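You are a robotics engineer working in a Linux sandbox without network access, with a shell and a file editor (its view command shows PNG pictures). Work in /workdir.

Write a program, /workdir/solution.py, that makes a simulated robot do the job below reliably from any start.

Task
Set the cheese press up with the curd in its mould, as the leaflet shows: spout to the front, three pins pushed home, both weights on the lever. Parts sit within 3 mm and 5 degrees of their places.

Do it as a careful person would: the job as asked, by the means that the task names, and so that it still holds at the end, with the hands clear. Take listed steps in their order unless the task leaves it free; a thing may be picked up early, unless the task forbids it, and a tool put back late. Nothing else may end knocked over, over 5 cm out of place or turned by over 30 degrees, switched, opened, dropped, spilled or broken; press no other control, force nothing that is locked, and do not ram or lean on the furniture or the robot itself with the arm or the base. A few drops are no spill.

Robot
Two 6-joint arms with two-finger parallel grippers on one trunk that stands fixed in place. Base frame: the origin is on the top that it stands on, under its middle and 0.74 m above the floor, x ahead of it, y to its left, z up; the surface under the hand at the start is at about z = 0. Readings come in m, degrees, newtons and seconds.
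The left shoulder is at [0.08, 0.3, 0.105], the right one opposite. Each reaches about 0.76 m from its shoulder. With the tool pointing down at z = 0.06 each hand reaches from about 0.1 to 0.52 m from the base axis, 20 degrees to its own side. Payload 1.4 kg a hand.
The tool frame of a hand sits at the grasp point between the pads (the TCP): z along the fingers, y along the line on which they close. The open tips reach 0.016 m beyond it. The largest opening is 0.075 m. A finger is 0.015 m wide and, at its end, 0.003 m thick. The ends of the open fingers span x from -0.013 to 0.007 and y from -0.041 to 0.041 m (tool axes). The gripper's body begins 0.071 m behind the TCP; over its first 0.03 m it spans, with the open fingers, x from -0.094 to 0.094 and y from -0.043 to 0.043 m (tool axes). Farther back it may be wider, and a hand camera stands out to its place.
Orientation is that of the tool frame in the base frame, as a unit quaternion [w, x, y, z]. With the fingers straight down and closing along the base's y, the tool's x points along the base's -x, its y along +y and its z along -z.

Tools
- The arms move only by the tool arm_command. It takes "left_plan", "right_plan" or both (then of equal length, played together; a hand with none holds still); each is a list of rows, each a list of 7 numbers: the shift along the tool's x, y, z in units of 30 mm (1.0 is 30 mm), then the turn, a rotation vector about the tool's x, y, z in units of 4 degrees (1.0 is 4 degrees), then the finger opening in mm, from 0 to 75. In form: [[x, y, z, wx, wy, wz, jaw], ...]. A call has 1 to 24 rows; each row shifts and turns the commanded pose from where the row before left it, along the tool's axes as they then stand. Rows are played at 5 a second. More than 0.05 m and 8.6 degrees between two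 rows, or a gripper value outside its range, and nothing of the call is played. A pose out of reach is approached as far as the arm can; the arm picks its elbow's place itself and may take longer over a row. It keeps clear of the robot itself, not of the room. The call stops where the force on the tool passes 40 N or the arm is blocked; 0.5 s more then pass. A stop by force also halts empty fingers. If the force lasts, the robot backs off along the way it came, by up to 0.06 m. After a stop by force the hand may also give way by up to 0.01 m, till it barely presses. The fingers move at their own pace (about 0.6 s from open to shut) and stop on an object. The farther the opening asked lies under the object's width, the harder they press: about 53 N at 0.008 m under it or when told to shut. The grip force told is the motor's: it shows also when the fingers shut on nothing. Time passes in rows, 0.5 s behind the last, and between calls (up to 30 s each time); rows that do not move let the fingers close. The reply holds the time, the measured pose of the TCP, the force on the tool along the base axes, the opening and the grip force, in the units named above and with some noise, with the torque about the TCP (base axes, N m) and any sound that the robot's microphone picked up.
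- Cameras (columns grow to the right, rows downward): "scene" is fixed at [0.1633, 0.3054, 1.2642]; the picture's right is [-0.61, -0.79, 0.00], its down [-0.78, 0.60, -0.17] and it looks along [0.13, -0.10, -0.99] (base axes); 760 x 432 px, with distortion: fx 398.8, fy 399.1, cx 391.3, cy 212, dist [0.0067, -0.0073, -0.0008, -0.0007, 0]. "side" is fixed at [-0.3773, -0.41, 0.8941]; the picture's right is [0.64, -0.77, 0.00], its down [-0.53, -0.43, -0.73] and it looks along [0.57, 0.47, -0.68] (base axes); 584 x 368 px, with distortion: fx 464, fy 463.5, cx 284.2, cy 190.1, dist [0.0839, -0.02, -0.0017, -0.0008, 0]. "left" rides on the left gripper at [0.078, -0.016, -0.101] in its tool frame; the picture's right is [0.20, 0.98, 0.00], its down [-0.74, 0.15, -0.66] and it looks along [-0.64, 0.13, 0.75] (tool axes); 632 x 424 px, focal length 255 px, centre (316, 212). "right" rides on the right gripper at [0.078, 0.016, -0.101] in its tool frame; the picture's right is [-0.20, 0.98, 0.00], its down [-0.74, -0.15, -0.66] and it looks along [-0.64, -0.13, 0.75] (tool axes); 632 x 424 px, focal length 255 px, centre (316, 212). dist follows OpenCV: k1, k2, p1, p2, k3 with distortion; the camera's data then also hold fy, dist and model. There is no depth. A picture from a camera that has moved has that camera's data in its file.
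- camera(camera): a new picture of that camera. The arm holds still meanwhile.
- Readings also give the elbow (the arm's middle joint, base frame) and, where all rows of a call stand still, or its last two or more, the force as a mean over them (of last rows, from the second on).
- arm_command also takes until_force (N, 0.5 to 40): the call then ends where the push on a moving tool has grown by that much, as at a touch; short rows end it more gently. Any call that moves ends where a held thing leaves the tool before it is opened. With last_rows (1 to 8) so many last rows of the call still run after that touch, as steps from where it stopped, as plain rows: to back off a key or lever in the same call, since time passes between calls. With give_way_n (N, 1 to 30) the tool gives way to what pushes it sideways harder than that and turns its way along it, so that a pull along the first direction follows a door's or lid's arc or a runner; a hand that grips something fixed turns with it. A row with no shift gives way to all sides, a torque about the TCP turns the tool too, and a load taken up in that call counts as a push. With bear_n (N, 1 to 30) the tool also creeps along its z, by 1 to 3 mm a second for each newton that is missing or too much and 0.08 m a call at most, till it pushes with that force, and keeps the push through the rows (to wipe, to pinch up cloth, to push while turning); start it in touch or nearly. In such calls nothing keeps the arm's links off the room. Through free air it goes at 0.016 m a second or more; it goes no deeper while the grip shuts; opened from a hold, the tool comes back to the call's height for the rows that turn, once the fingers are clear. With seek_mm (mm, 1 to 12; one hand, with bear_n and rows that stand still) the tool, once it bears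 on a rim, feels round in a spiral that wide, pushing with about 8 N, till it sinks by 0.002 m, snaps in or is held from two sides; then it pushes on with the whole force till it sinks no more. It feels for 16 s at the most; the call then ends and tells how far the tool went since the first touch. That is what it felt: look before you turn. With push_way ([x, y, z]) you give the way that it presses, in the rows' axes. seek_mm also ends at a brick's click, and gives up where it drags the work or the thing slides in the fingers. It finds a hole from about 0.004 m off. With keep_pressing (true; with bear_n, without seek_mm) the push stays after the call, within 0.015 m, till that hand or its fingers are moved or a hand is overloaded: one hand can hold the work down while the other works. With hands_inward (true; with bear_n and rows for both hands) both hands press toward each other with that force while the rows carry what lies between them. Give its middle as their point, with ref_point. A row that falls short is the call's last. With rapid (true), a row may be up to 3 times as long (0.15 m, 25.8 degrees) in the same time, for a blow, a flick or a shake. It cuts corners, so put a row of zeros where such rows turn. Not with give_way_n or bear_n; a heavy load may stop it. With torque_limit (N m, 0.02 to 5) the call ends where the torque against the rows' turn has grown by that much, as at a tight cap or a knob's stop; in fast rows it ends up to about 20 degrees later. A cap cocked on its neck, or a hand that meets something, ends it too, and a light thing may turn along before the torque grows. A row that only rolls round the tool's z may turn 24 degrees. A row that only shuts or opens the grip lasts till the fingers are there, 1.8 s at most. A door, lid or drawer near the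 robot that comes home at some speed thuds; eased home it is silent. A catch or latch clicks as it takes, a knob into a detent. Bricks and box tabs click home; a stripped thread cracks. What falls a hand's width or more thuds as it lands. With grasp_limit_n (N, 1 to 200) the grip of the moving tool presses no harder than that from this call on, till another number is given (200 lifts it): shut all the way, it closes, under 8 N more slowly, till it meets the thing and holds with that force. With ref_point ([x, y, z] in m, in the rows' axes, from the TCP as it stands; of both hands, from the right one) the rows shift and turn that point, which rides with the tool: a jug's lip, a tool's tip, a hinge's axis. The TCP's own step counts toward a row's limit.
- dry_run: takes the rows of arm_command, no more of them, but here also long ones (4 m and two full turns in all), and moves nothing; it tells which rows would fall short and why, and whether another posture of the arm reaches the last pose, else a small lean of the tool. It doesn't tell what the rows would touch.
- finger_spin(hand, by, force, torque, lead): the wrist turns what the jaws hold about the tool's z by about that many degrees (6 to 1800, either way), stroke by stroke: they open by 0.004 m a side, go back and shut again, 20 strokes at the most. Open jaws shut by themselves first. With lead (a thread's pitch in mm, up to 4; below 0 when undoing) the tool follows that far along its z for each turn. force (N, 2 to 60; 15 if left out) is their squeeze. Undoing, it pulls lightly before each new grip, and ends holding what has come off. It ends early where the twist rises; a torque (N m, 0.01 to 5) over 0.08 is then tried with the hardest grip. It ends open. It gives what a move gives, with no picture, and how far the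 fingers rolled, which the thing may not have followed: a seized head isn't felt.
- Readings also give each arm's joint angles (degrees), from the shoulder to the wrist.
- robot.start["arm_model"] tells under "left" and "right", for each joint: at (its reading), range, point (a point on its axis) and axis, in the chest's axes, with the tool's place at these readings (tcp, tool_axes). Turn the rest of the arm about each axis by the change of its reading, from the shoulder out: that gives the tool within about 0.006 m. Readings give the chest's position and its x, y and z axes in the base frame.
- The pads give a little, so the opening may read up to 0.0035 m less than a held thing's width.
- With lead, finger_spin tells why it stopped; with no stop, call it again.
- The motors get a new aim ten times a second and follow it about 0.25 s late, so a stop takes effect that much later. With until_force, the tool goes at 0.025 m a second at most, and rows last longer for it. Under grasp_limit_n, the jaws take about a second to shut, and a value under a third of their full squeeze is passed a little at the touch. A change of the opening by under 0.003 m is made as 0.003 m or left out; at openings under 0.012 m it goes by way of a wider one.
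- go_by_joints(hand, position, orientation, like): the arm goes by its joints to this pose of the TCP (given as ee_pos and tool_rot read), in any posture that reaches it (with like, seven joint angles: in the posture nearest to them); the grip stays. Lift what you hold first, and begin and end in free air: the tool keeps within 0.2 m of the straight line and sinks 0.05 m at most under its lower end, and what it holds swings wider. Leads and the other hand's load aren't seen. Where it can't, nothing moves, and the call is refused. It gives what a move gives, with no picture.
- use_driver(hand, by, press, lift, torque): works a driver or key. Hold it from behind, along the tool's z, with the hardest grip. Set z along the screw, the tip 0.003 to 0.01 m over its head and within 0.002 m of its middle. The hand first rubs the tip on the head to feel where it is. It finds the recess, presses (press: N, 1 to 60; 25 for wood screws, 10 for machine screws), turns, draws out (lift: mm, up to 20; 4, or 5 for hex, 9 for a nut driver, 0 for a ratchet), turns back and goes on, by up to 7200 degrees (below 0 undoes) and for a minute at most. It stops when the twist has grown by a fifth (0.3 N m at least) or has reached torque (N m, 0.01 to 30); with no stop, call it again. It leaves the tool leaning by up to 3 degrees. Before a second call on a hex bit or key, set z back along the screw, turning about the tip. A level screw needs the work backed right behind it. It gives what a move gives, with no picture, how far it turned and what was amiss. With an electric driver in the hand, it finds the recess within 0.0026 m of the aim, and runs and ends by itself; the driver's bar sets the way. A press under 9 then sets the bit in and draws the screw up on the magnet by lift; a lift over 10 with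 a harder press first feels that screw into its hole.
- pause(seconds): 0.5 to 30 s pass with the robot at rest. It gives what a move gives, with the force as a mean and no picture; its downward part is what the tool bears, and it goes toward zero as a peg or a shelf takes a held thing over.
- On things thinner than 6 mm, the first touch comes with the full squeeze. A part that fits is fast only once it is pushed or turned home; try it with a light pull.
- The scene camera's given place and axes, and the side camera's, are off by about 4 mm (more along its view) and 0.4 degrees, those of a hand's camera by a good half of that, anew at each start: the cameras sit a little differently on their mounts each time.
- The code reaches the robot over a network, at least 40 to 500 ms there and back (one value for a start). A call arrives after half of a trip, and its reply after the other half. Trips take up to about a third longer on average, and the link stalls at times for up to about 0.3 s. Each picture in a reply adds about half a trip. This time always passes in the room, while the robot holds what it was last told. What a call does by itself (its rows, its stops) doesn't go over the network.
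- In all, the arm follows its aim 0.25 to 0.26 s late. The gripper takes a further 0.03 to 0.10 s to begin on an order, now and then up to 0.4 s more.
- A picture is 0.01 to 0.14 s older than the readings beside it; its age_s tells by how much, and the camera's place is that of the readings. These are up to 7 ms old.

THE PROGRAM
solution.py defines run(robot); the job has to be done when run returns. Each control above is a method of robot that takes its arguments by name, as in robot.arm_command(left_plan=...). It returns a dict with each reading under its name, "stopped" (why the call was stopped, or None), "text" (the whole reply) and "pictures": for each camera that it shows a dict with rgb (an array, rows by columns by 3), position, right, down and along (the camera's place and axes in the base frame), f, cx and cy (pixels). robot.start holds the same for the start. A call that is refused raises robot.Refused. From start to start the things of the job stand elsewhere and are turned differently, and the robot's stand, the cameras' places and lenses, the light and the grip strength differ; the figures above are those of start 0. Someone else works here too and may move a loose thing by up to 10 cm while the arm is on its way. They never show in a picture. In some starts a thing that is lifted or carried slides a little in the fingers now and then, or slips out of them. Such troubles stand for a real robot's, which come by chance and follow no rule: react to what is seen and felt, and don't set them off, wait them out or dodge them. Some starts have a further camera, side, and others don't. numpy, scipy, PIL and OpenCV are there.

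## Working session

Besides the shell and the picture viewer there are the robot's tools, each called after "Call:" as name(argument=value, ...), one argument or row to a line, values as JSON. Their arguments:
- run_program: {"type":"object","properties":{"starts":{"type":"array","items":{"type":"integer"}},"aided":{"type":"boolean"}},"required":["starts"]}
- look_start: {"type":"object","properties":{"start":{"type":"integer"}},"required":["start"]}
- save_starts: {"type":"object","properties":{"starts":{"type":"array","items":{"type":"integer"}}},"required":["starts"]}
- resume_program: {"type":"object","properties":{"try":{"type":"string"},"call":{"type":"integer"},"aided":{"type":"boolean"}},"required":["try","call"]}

Start 0 reads:
time: 0.0
left_ee_pos: [0.3981, 0.2981, 0.1312]
left_tool_rot: [-0.001, -0.001, 1.0, -0.002]
left_contact_force: [-0.5, 0.1, 0.1]
left_ft_torque: [0.0, -0.01, -0.02]
left_finger_gap: 0.0749
left_finger_force: 0.2
left_joint angles: [0.2, 25.0, 0.0, 72.6, 82.5, 89.8, 0.3]
left_elbow: [0.1909, 0.2998, 0.344]
right_ee_pos: [0.398, -0.298, 0.1308]
right_tool_rot: [-0.001, 0.002, 1.0, 0.001]
right_contact_force: [-0.3, -0.3, 1.0]
right_ft_torque: [-0.02, -0.01, 0.0]
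right_finger_gap: 0.0749
right_finger_force: 0.0
right_joint angles: [0.2, 24.9, 0.0, 72.8, 82.4, 89.9, 0.4]
right_elbow: [0.191, -0.2988, 0.3439]
chest position: [-0.0, 0.0, 0.1049]
chest axes: [[1.0, 0.0, 0.0], [0.0, 1.0, 0.0], [0.0, 0.0, 1.0]]
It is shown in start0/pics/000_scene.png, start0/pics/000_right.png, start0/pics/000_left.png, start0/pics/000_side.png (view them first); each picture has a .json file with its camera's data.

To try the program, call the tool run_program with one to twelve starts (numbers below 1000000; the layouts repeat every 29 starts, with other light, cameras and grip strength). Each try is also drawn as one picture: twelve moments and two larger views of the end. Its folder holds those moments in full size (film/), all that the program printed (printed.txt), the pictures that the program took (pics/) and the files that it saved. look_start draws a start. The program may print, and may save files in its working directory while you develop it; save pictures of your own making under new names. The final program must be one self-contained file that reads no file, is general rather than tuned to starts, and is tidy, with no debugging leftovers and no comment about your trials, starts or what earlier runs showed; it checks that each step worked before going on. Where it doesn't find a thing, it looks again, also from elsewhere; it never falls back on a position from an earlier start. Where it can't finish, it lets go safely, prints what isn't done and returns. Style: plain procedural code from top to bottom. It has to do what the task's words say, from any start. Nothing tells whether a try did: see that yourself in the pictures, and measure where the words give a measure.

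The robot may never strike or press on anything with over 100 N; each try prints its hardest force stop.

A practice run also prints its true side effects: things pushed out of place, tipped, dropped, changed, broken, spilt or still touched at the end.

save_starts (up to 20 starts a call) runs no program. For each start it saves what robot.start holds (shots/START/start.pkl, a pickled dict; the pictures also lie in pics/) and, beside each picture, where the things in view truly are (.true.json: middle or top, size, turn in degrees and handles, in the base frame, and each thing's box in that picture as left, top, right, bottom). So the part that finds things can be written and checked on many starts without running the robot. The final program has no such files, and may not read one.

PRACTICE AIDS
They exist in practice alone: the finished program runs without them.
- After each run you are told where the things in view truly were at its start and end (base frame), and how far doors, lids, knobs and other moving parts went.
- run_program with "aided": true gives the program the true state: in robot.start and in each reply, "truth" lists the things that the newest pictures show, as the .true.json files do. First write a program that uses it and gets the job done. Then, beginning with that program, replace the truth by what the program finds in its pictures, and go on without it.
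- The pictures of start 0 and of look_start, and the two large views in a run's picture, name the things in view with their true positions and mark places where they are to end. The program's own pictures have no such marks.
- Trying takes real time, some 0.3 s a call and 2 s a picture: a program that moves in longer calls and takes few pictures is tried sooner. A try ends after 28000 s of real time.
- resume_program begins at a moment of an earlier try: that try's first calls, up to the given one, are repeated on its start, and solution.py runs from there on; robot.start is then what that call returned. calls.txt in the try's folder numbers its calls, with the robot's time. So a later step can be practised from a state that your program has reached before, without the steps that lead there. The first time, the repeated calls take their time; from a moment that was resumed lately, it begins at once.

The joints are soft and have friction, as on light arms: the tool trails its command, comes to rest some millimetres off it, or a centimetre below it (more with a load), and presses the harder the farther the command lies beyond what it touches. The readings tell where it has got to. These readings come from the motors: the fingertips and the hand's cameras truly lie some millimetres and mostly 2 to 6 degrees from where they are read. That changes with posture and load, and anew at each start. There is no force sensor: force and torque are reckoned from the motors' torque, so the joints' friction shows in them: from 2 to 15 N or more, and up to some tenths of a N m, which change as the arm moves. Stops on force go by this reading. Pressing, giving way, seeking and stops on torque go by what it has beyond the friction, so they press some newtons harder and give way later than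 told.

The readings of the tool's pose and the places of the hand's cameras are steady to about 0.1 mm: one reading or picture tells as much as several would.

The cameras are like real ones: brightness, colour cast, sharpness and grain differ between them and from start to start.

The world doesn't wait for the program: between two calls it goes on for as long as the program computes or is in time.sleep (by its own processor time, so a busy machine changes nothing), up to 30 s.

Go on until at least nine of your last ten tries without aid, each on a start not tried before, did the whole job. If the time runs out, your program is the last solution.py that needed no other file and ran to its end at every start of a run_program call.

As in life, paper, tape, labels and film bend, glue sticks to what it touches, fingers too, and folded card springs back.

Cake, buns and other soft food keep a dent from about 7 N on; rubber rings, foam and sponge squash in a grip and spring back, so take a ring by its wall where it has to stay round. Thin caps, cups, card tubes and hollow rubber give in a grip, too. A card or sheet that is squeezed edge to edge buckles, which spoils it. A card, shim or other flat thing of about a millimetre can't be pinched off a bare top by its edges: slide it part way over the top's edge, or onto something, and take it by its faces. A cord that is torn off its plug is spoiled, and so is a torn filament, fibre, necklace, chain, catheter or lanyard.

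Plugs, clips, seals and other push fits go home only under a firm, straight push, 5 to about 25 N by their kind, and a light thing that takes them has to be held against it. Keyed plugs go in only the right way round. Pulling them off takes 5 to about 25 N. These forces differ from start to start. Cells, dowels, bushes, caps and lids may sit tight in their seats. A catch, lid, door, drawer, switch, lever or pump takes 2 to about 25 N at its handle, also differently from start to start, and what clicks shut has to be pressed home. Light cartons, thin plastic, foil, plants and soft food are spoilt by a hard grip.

```bash
cd /workdir; ls -laR . | head -50; cat start0/pics/*.json
```

```text
.:
total 16
drwxr-xr-x  4 agent agent 4096 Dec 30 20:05 .
drwxr-xr-x 22 root  root  4096 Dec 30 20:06 ..
drwxr-xr-x  2 agent agent 4096 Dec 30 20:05 pics
drwxr-xr-x  3 agent agent 4096 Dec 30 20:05 start0

./pics:
total 8
drwxr-xr-x 2 agent agent 4096 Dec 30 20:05 .
drwxr-xr-x 4 agent agent 4096 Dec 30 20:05 ..

./start0:
total 12
drwxr-xr-x 3 agent agent 4096 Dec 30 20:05 .
drwxr-xr-x 4 agent agent 4096 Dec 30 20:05 ..
drwxr-xr-x 2 agent agent 4096 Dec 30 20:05 pics

./start0/pics:
total 1564
drwxr-xr-x 2 agent agent   4096 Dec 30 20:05 .
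drwxr-xr-x 3 agent agent   4096 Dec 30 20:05 ..
-rw-r--r-- 1 agent agent    197 Jan  1  1970 000_left.json
-rw-r--r-- 1 agent agent 378787 Jan  1  1970 000_left.png
-rw-r--r-- 1 agent agent    198 Jan  1  1970 000_right.json
-rw-r--r-- 1 agent agent 334788 Jan  1  1970 000_right.png
-rw-r--r-- 1 agent agent    277 Jan  1  1970 000_scene.json
-rw-r--r-- 1 agent agent 508636 Jan  1  1970 000_scene.png
-rw-r--r-- 1 agent agent    274 Jan  1  1970 000_side.json
-rw-r--r-- 1 agent agent 347390 Jan  1  1970 000_side.png
{"position": [0.3211, 0.2825, 0.232], "right": [-0.2055, 0.9786, -0.0038], "down": [0.7387, 0.1578, 0.6554], "along": [0.642, 0.1318, -0.7553], "f": 255.1, "cx": 316.0, "cy": 212.0, "age_s": 0.037}{"position": [0.3195, -0.2825, 0.2309], "right": [0.2047, 0.9788, 0.0012], "down": [0.7389, -0.1554, 0.6557], "along": [0.642, -0.1333, -0.755], "f": 255.1, "cx": 316.0, "cy": 212.0, "age_s": 0.019}{"position": [0.1633, 0.3054, 1.2642], "right": [-0.6079, -0.794, 0.0], "down": [-0.7825, 0.5991, -0.1695], "along": [0.1346, -0.103, -0.9855], "f": 398.8, "cx": 391.3, "cy": 212.0, "fy": 399.1, "dist": [0.0067, -0.0073, -0.0008, -0.0007, 0], "model": "radial", "age_s": 0.037}{"position": [-0.3773, -0.41, 0.8941], "right": [0.635, -0.7725, 0.0], "down": [-0.5255, -0.4319, -0.733], "along": [0.5663, 0.4655, -0.6802], "f": 464.0, "cx": 284.2, "cy": 190.1, "fy": 463.5, "dist": [0.0839, -0.02, -0.0017, -0.0008, 0], "model": "radial", "age_s": 0.035}
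```

View /workdir/start0/pics/000_scene.png

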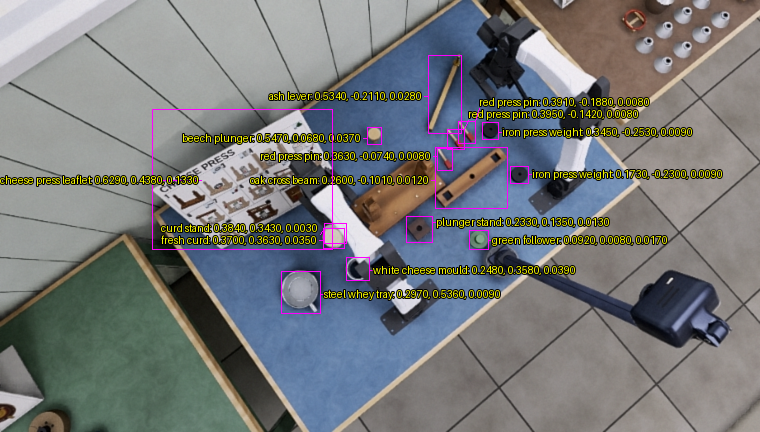

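View /workdir/start0/pics/000_right.png

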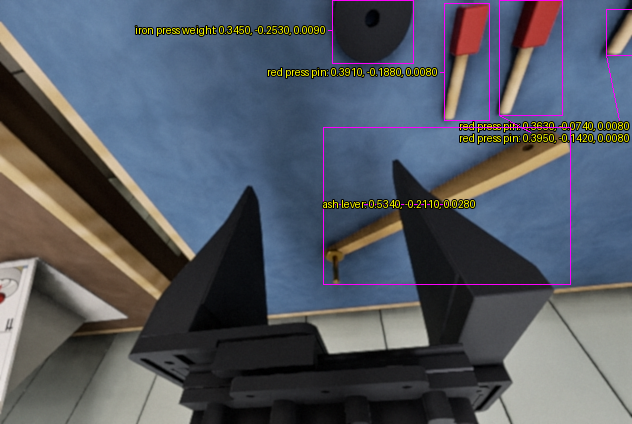

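View /workdir/start0/pics/000_left.png

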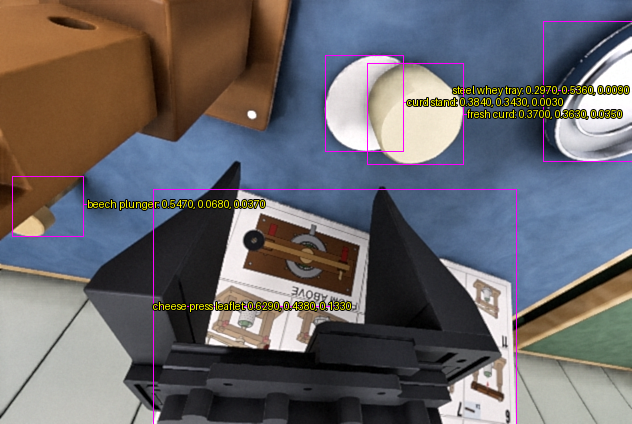

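View /workdir/start0/pics/000_side.png

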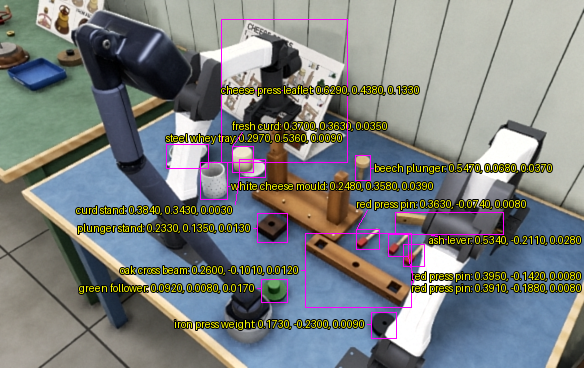

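Call:
save_starts(
  starts=[0,1,2,3,4,5,6,7,8,9,10,11,12,13,14],
)

```text
shots/0: start.pkl, pics/000_scene.true.json, pics/000_right.true.json, pics/000_left.true.json, pics/000_side.true.json
shots/1: start.pkl, pics/000_scene.true.json, pics/000_right.true.json, pics/000_left.true.json, pics/000_side.true.json
shots/2: start.pkl, pics/000_scene.true.json, pics/000_right.true.json, pics/000_left.true.json, pics/000_side.true.json
shots/3: start.pkl, pics/000_scene.true.json, pics/000_right.true.json, pics/000_left.true.json, pics/000_side.true.json
shots/4: start.pkl, pics/000_scene.true.json, pics/000_right.true.json, pics/000_left.true.json, pics/000_side.true.json
shots/5: start.pkl, pics/000_scene.true.json, pics/000_right.true.json, pics/000_left.true.json, pics/000_side.true.json
shots/6: start.pkl, pics/000_scene.true.json, pics/000_right.true.json, pics/000_left.true.json, pics/000_side.true.json
shots/7: start.pkl, pics/000_scene.true.json, pics/000_right.true.json, pics/000_left.true.json, pics/000_side.true.json
shots/8: start.pkl, pics/000_scene.true.json, pics/000_right.true.json, pics/000_left.true.json, pics/000_side.true.json
shots/9: start.pkl, pics/000_scene.true.json, pics/000_right.true.json, pics/000_left.true.json, pics/000_side.true.json
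shots/10: start.pkl, pics/000_scene.true.json, pics/000_right.true.json, pics/000_left.true.json, pics/000_side.true.json
shots/11: start.pkl, pics/000_scene.true.json, pics/000_right.true.json, pics/000_left.true.json, pics/000_side.true.json
shots/12: start.pkl, pics/000_scene.true.json, pics/000_right.true.json, pics/000_left.true.json, pics/000_side.true.json
shots/13: start.pkl, pics/000_scene.true.json, pics/000_right.true.json, pics/000_left.true.json, pics/000_side.true.json
shots/14: start.pkl, pics/000_scene.true.json, pics/000_right.true.json, pics/000_left.true.json, pics/000_side.true.json
```

```bash
cd /workdir; nproc; free -g; python3 -c "import sys,numpy,scipy,cv2,PIL;print(sys.version,numpy.__version__,scipy.__version__,cv2.__version__,PIL.__version__)"; pip list 2>/dev/null | head -50
```

```text
2
               total        used        free      shared  buff/cache   available
Mem:               3           0           3           0           0           3
Swap:              0           0           0
3.13.15 (main, Aug  5 2026, 12:25:43) [GCC 15.3.0] 2.3.5 1.16.1 4.12.0 12.3.0
```

Call:
save_starts(
  starts=[15,16,17,18,19,20,21,22,23,24,25,26,27,28],
)

```text
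shots/15: start.pkl, pics/000_scene.true.json, pics/000_right.true.json, pics/000_left.true.json, pics/000_side.true.json
shots/16: start.pkl, pics/000_scene.true.json, pics/000_right.true.json, pics/000_left.true.json, pics/000_side.true.json
shots/17: start.pkl, pics/000_scene.true.json, pics/000_right.true.json, pics/000_left.true.json, pics/000_side.true.json
shots/18: start.pkl, pics/000_scene.true.json, pics/000_right.true.json, pics/000_left.true.json, pics/000_side.true.json
shots/19: start.pkl, pics/000_scene.true.json, pics/000_right.true.json, pics/000_left.true.json, pics/000_side.true.json
shots/20: start.pkl, pics/000_scene.true.json, pics/000_right.true.json, pics/000_left.true.json, pics/000_side.true.json
shots/21: start.pkl, pics/000_scene.true.json, pics/000_right.true.json, pics/000_left.true.json, pics/000_side.true.json
shots/22: start.pkl, pics/000_scene.true.json, pics/000_right.true.json, pics/000_left.true.json, pics/000_side.true.json
shots/23: start.pkl, pics/000_scene.true.json, pics/000_right.true.json, pics/000_left.true.json, pics/000_side.true.json
shots/24: start.pkl, pics/000_scene.true.json, pics/000_right.true.json, pics/000_left.true.json, pics/000_side.true.json
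shots/25: start.pkl, pics/000_scene.true.json, pics/000_right.true.json, pics/000_left.true.json, pics/000_side.true.json
shots/26: start.pkl, pics/000_scene.true.json, pics/000_right.true.json, pics/000_left.true.json, pics/000_side.true.json
shots/27: start.pkl, pics/000_scene.true.json, pics/000_right.true.json, pics/000_left.true.json, pics/000_side.true.json
shots/28: start.pkl, pics/000_scene.true.json, pics/000_right.true.json, pics/000_left.true.json, pics/000_side.true.json
```

```bash
cd /workdir; ls shots/0 shots/0/pics; cat shots/0/pics/000_scene.true.json; echo; cat shots/0/pics/000_left.true.json; python3 -c "
import pickle
s=pickle.load(open('shots/0/start.pkl','rb'))
for k,v in s.items():
    if k=='pictures':
        for c,p in v.items(): print(c,{a:(b if a!='rgb' else b.shape) for a,b in p.items()})
    else: print(k,v)
"
```

```text
shots/0:
pics
start.pkl

shots/0/pics:
000_left.json
000_left.png
000_left.true.json
000_right.json
000_right.png
000_right.true.json
000_scene.json
000_scene.png
000_scene.true.json
000_side.json
000_side.png
000_side.true.json
{"time_s": 0.0, "things": [{"name": "steel whey tray", "centre": [0.297, 0.536, 0.009], "size": [0.112, 0.138, 0.018], "yaw": -91.0, "tilt": 0, "foot_top_z": [0.0, 0.018], "box": [281, 271, 320, 313]}, {"name": "white cheese mould", "centre": [0.248, 0.358, 0.039], "size": [0.066, 0.066, 0.078], "yaw": -102.0, "tilt": 0, "foot_top_z": [0.0, 0.078], "box": [346, 257, 369, 280]}, {"name": "fresh curd", "centre": [0.37, 0.363, 0.035], "size": [0.058, 0.058, 0.058], "yaw": 172.0, "tilt": 0, "foot_top_z": [0.006, 0.064], "box": [323, 228, 344, 248]}, {"name": "green follower", "centre": [0.092, 0.008, 0.017], "size": [0.058, 0.058, 0.034], "yaw": 178.0, "tilt": 0, "foot_top_z": [0.0, 0.034], "box": [469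, 230, 488, 249]}, {"name": "oak cross beam", "centre": [0.26, -0.101, 0.012], "size": [0.26, 0.046, 0.024], "yaw": -89.0, "tilt": 0, "foot_top_z": [0.0, 0.024], "box": [435, 147, 507, 208]}, {"name": "red press pin", "centre": [0.363, -0.074, 0.008], "size": [0.016, 0.078, 0.016], "yaw": -97.0, "tilt": 0, "foot_top_z": [0.0, 0.016], "box": [437, 148, 452, 170]}, {"name": "red press pin", "centre": [0.395, -0.142, 0.008], "size": [0.016, 0.078, 0.016], "yaw": -93.0, "tilt": 0, "foot_top_z": [0.0, 0.016], "box": [447, 129, 464, 149]}, {"name": "red press pin", "centre": [0.391, -0.188, 0.008], "size": [0.016, 0.078, 0.016], "yaw": -93.0, "tilt": 0, "foot_top_z": [0.0, 0.016], "box": [458, 121, 475, 143]}, {"name": "beech plunger", "centre": [0.547, 0.068, 0.037], "size": [0.04, 0.04, 0.074], "yaw": 166.0, "tilt": 0, "foot_top_z": [0.0, 0.074], "box": [367, 127, 381, 144]}, {"name": "ash lever", "centre": [0.534, -0.211, 0.028], "size": [0.272, 0.024, 0.055], "yaw": -59.0, "tilt": 0, "foot_top_z": [0.0, 0.055], "box": [428, 55, 461, 133]}, {"name": "iron press weight", "centre": [0.173, -0.23, 0.009], "size": [0.052, 0.052, 0.017], "yaw": -59.0, "tilt": 0, "foot_top_z": [0.0, 0.017], "box": [510, 166, 528, 183]}, {"name": "iron press weight", "centre": [0.345, -0.253, 0.009], "size": [0.052, 0.052, 0.017], "yaw": 172.0, "tilt": 0, "foot_top_z": [0.0, 0.017], "box": [482, 122, 498, 139]}, {"name": "curd stand", "centre": [0.384, 0.343, 0.003], "size": [0.08, 0.08, 0.006], "yaw": -99.0, "tilt": 0, "foot_top_z": [0.0, 0.006], "box": [324, 223, 346, 243]}, {"name": "plunger stand", "centre": [0.233, 0.135, 0.013], "size": [0.056, 0.056, 0.026], "yaw": -90.0, "tilt": 0, "foot_top_z": [0.0, 0.026], "box": [406, 216, 432, 242]}, {"name": "cheese press leaflet", "centre": [0.629,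 0.438, 0.133], "size": [0.42, 0.193, 0.265], "yaw": -97.0, "tilt": 0, "foot_top_z": [0.0, 0.265], "box": [152, 109, 332, 249]}]}
{"time_s": 0.0, "things": [{"name": "steel whey tray", "centre": [0.297, 0.536, 0.009], "size": [0.112, 0.138, 0.018], "yaw": -91.0, "tilt": 0, "foot_top_z": [0.0, 0.018], "box": [543, 21, 632, 161]}, {"name": "white cheese mould", "centre": [0.248, 0.358, 0.039], "size": [0.066, 0.066, 0.078], "yaw": -102.0, "tilt": 0, "foot_top_z": [0.0, 0.078]}, {"name": "fresh curd", "centre": [0.37, 0.363, 0.035], "size": [0.058, 0.058, 0.058], "yaw": 172.0, "tilt": 0, "foot_top_z": [0.006, 0.064], "box": [367, 63, 463, 164]}, {"name": "green follower", "centre": [0.092, 0.008, 0.017], "size": [0.058, 0.058, 0.034], "yaw": 178.0, "tilt": 0, "foot_top_z": [0.0, 0.034]}, {"name": "oak cross beam", "centre": [0.26, -0.101, 0.012], "size": [0.26, 0.046, 0.024], "yaw": -89.0, "tilt": 0, "foot_top_z": [0.0, 0.024]}, {"name": "red press pin", "centre": [0.363, -0.074, 0.008], "size": [0.016, 0.078, 0.016], "yaw": -97.0, "tilt": 0, "foot_top_z": [0.0, 0.016]}, {"name": "red press pin", "centre": [0.395, -0.142, 0.008], "size": [0.016, 0.078, 0.016], "yaw": -93.0, "tilt": 0, "foot_top_z": [0.0, 0.016]}, {"name": "red press pin", "centre": [0.391, -0.188, 0.008], "size": [0.016, 0.078, 0.016], "yaw": -93.0, "tilt": 0, "foot_top_z": [0.0, 0.016]}, {"name": "beech plunger", "centre": [0.547, 0.068, 0.037], "size": [0.04, 0.04, 0.074], "yaw": 166.0, "tilt": 0, "foot_top_z": [0.0, 0.074], "box": [12, 176, 83, 236]}, {"name": "ash lever", "centre": [0.534, -0.211, 0.028], "size": [0.272, 0.024, 0.055], "yaw": -59.0, "tilt": 0, "foot_top_z": [0.0, 0.055]}, {"name": "iron press weight", "centre": [0.173, -0.23, 0.009], "size": [0.052, 0.052, 0.017], "yaw": -59.0, "tilt":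 0, "foot_top_z": [0.0, 0.017]}, {"name": "iron press weight", "centre": [0.345, -0.253, 0.009], "size": [0.052, 0.052, 0.017], "yaw": 172.0, "tilt": 0, "foot_top_z": [0.0, 0.017]}, {"name": "curd stand", "centre": [0.384, 0.343, 0.003], "size": [0.08, 0.08, 0.006], "yaw": -99.0, "tilt": 0, "foot_top_z": [0.0, 0.006], "box": [325, 55, 403, 151]}, {"name": "plunger stand", "centre": [0.233, 0.135, 0.013], "size": [0.056, 0.056, 0.026], "yaw": -90.0, "tilt": 0, "foot_top_z": [0.0, 0.026]}, {"name": "cheese press leaflet", "centre": [0.629, 0.438, 0.133], "size": [0.42, 0.193, 0.265], "yaw": -97.0, "tilt": 0, "foot_top_z": [0.0, 0.265], "box": [153, 189, 516, 424]}]}stopped None
text time: 0.0
left_ee_pos: [0.3981, 0.2981, 0.1312]
left_tool_rot: [-0.001, -0.001, 1.0, -0.002]
left_contact_force: [-0.5, 0.1, 0.1]
left_ft_torque: [0.0, -0.01, -0.02]
left_finger_gap: 0.0749
left_finger_force: 0.2
left_joint angles: [0.2, 25.0, 0.0, 72.6, 82.5, 89.8, 0.3]
left_elbow: [0.1909, 0.2998, 0.344]
right_ee_pos: [0.398, -0.298, 0.1308]
right_tool_rot: [-0.001, 0.002, 1.0, 0.001]
right_contact_force: [-0.3, -0.3, 1.0]
right_ft_torque: [-0.02, -0.01, 0.0]
right_finger_gap: 0.0749
right_finger_force: 0.0
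right_joint angles: [0.2, 24.9, 0.0, 72.8, 82.4, 89.9, 0.4]
right_elbow: [0.191, -0.2988, 0.3439]
chest position: [-0.0, 0.0, 0.1049]
chest axes: [[1.0, 0.0, 0.0], [0.0, 1.0, 0.0], [0.0, 0.0, 1.0]]
time 0.0
left_ee_pos [0.3981, 0.2981, 0.1312]
left_tool_rot [-0.001, -0.001, 1.0, -0.002]
left_contact_force [-0.5, 0.1, 0.1]
left_ft_torque [0.0, -0.01, -0.02]
left_finger_gap 0.0749
left_finger_force 0.2
left_joint angles [0.2, 25.0, 0.0, 72.6, 82.5, 89.8, 0.3]
left_elbow [0.1909, 0.2998, 0.344]
right_ee_pos [0.398, -0.298, 0.1308]
right_tool_rot [-0.001, 0.002, 1.0, 0.001]
right_contact_force [-0.3, -0.3, 1.0]
right_ft_torque [-0.02, -0.01, 0.0]
right_finger_gap 0.0749
right_finger_force 0.0
right_joint angles [0.2, 24.9, 0.0, 72.8, 82.4, 89.9, 0.4]
right_elbow [0.191, -0.2988, 0.3439]
chest position [-0.0, 0.0, 0.1049]
chest axes [[1.0, 0.0, 0.0], [0.0, 1.0, 0.0], [0.0, 0.0, 1.0]]
scene {'position': array([0.1633, 0.3054, 1.2642]), 'right': array([-0.6079, -0.794 ,  0.    ]), 'down': array([-0.7825,  0.5991, -0.1695]), 'along': array([ 0.1346, -0.103 , -0.9855]), 'f': 398.8, 'cx': 391.3, 'cy': 212.0, 'fy': 399.1, 'dist': array([ 0.0067, -0.0073, -0.0008, -0.0007,  0.    ]), 'model': 'radial', 'age_s': 0.037, 'rgb': (432, 760, 3)}
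right {'position': array([ 0.3195, -0.2825,  0.2309]), 'right': array([0.2047, 0.9788, 0.0012]), 'down': array([ 0.7389, -0.1554,  0.6557]), 'along': array([ 0.642 , -0.1333, -0.755 ]), 'f': 255.1, 'cx': 316.0, 'cy': 212.0, 'age_s': 0.019, 'rgb': (424, 632, 3)}
left {'position': array([0.3211, 0.2825, 0.232 ]), 'right': array([-0.2055,  0.9786, -0.0038]), 'down': array([0.7387, 0.1578, 0.6554]), 'along': array([ 0.642 ,  0.1318, -0.7553]), 'f': 255.1, 'cx': 316.0, 'cy': 212.0, 'age_s': 0.037, 'rgb': (424, 632, 3)}
side {'position': array([-0.3773, -0.41  ,  0.8941]), 'right': array([ 0.635 , -0.7725,  0.    ]), 'down': array([-0.5255, -0.4319, -0.733 ]), 'along': array([ 0.5663,  0.4655, -0.6802]), 'f': 464.0, 'cx': 284.2, 'cy': 190.1, 'fy': 463.5, 'dist': array([ 0.0839, -0.02  , -0.0017, -0.0008,  0.    ]), 'model': 'radial', 'age_s': 0.035, 'rgb': (368, 584, 3)}
arm_model {'left': {'at': [0.18, 24.98, 0.0, 72.61, 82.46, 89.77, 0.28], 'range': [[-148.0, 173.0], [-88.0, 118.0], [0.0, 0.0], [2.0, 175.0], [-88.0, 88.0], [2.0, 178.0], [-118.0, 118.0]], 'point': [[0.06, 0.3, -0.0409], [0.08, 0.2999, 0.0], [0.08, 0.2999, 0.0], [0.1915, 0.2996, 0.2393], [0.4423, 0.2988, 0.2664], [0.4817, 0.2987, 0.1924], [0.4422, 0.2987, 0.1571]], 'axis': [[0.0, 0.0, -1.0], [0.0031, 1.0, 0.0], [0.0, 0.0, 0.0], [0.0031, 1.0, 0.0], [0.0031, 1.0, 0.0], [1.0, -0.0031, -0.0009], [0.0009, 0.0041, 1.0]], 'slides': [False, False, False, False, False, False, False], 'tcp': [0.3981, 0.2981, 0.0262], 'tool_axes': [[-1.0, -0.0018, 0.0009], [-0.0018, 1.0, -0.0041], [-0.0009, -0.0041, -1.0]]}, 'right': {'at': [0.23, 24.93, 0.0, 72.78, 82.35, 89.9, 0.39], 'range': [[-148.0, 173.0], [-88.0, 118.0], [0.0, 0.0], [2.0, 175.0], [-88.0, 88.0], [2.0, 178.0], [-118.0, 118.0]], 'point': [[0.06, -0.3, -0.0409], [0.08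, -0.2999, 0.0], [0.08, -0.2999, 0.0], [0.1913, -0.2995, 0.2394], [0.4421, -0.2985, 0.266], [0.4815, -0.2983, 0.192], [0.442, -0.2984, 0.1567]], 'axis': [[0.0, 0.0, 1.0], [-0.004, 1.0, 0.0], [0.0, 0.0, 0.0], [-0.004, 1.0, 0.0], [-0.004, 1.0, 0.0], [-1.0, -0.004, 0.001], [-0.001, 0.0017, -1.0]], 'slides': [False, False, False, False, False, False, False], 'tcp': [0.3979, -0.2981, 0.0258], 'tool_axes': [[-1.0, 0.0029, 0.001], [0.0029, 1.0, 0.0017], [-0.001, 0.0017, -1.0]]}}
```

```bash
cd /workdir; mkdir -p v; cat > up.py <<'E'
import sys,cv2
p=sys.argv[1]; out=sys.argv[2]; s=float(sys.argv[3])
im=cv2.imread(p)
if len(sys.argv)>4:
    x0,y0,x1,y1=map(int,sys.argv[4:8]); im=im[y0:y1,x0:x1]
cv2.imwrite(out,cv2.resize(im,None,fx=s,fy=s,interpolation=cv2.INTER_CUBIC))
E
python3 up.py shots/0/pics/000_scene.png v/a.png 3.5 140 40 560 340; python3 up.py shots/0/pics/000_side.png v/b.png 3.5 150 10 520 350
python3 - <<'E'
import cv2,numpy as np,os
for k,rng in enumerate([range(0,12),range(12,24),range(24,29)]):
    ims=[]
    for s in rng:
        im=cv2.imread(f'shots/{s}/pics/000_scene.png'); im=cv2.resize(im,(640,400)); cv2.putText(im,str(s),(5,25),0,0.9,(0,255,255),2); ims.append(im)
    while len(ims)%3: ims.append(np.zeros_like(ims[0]))
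    cv2.imwrite(f'v/m{k}.png',np.vstack([np.hstack(ims[i:i+3]) for i in range(0,len(ims),3)]))
E
```

```text
(no output)
```

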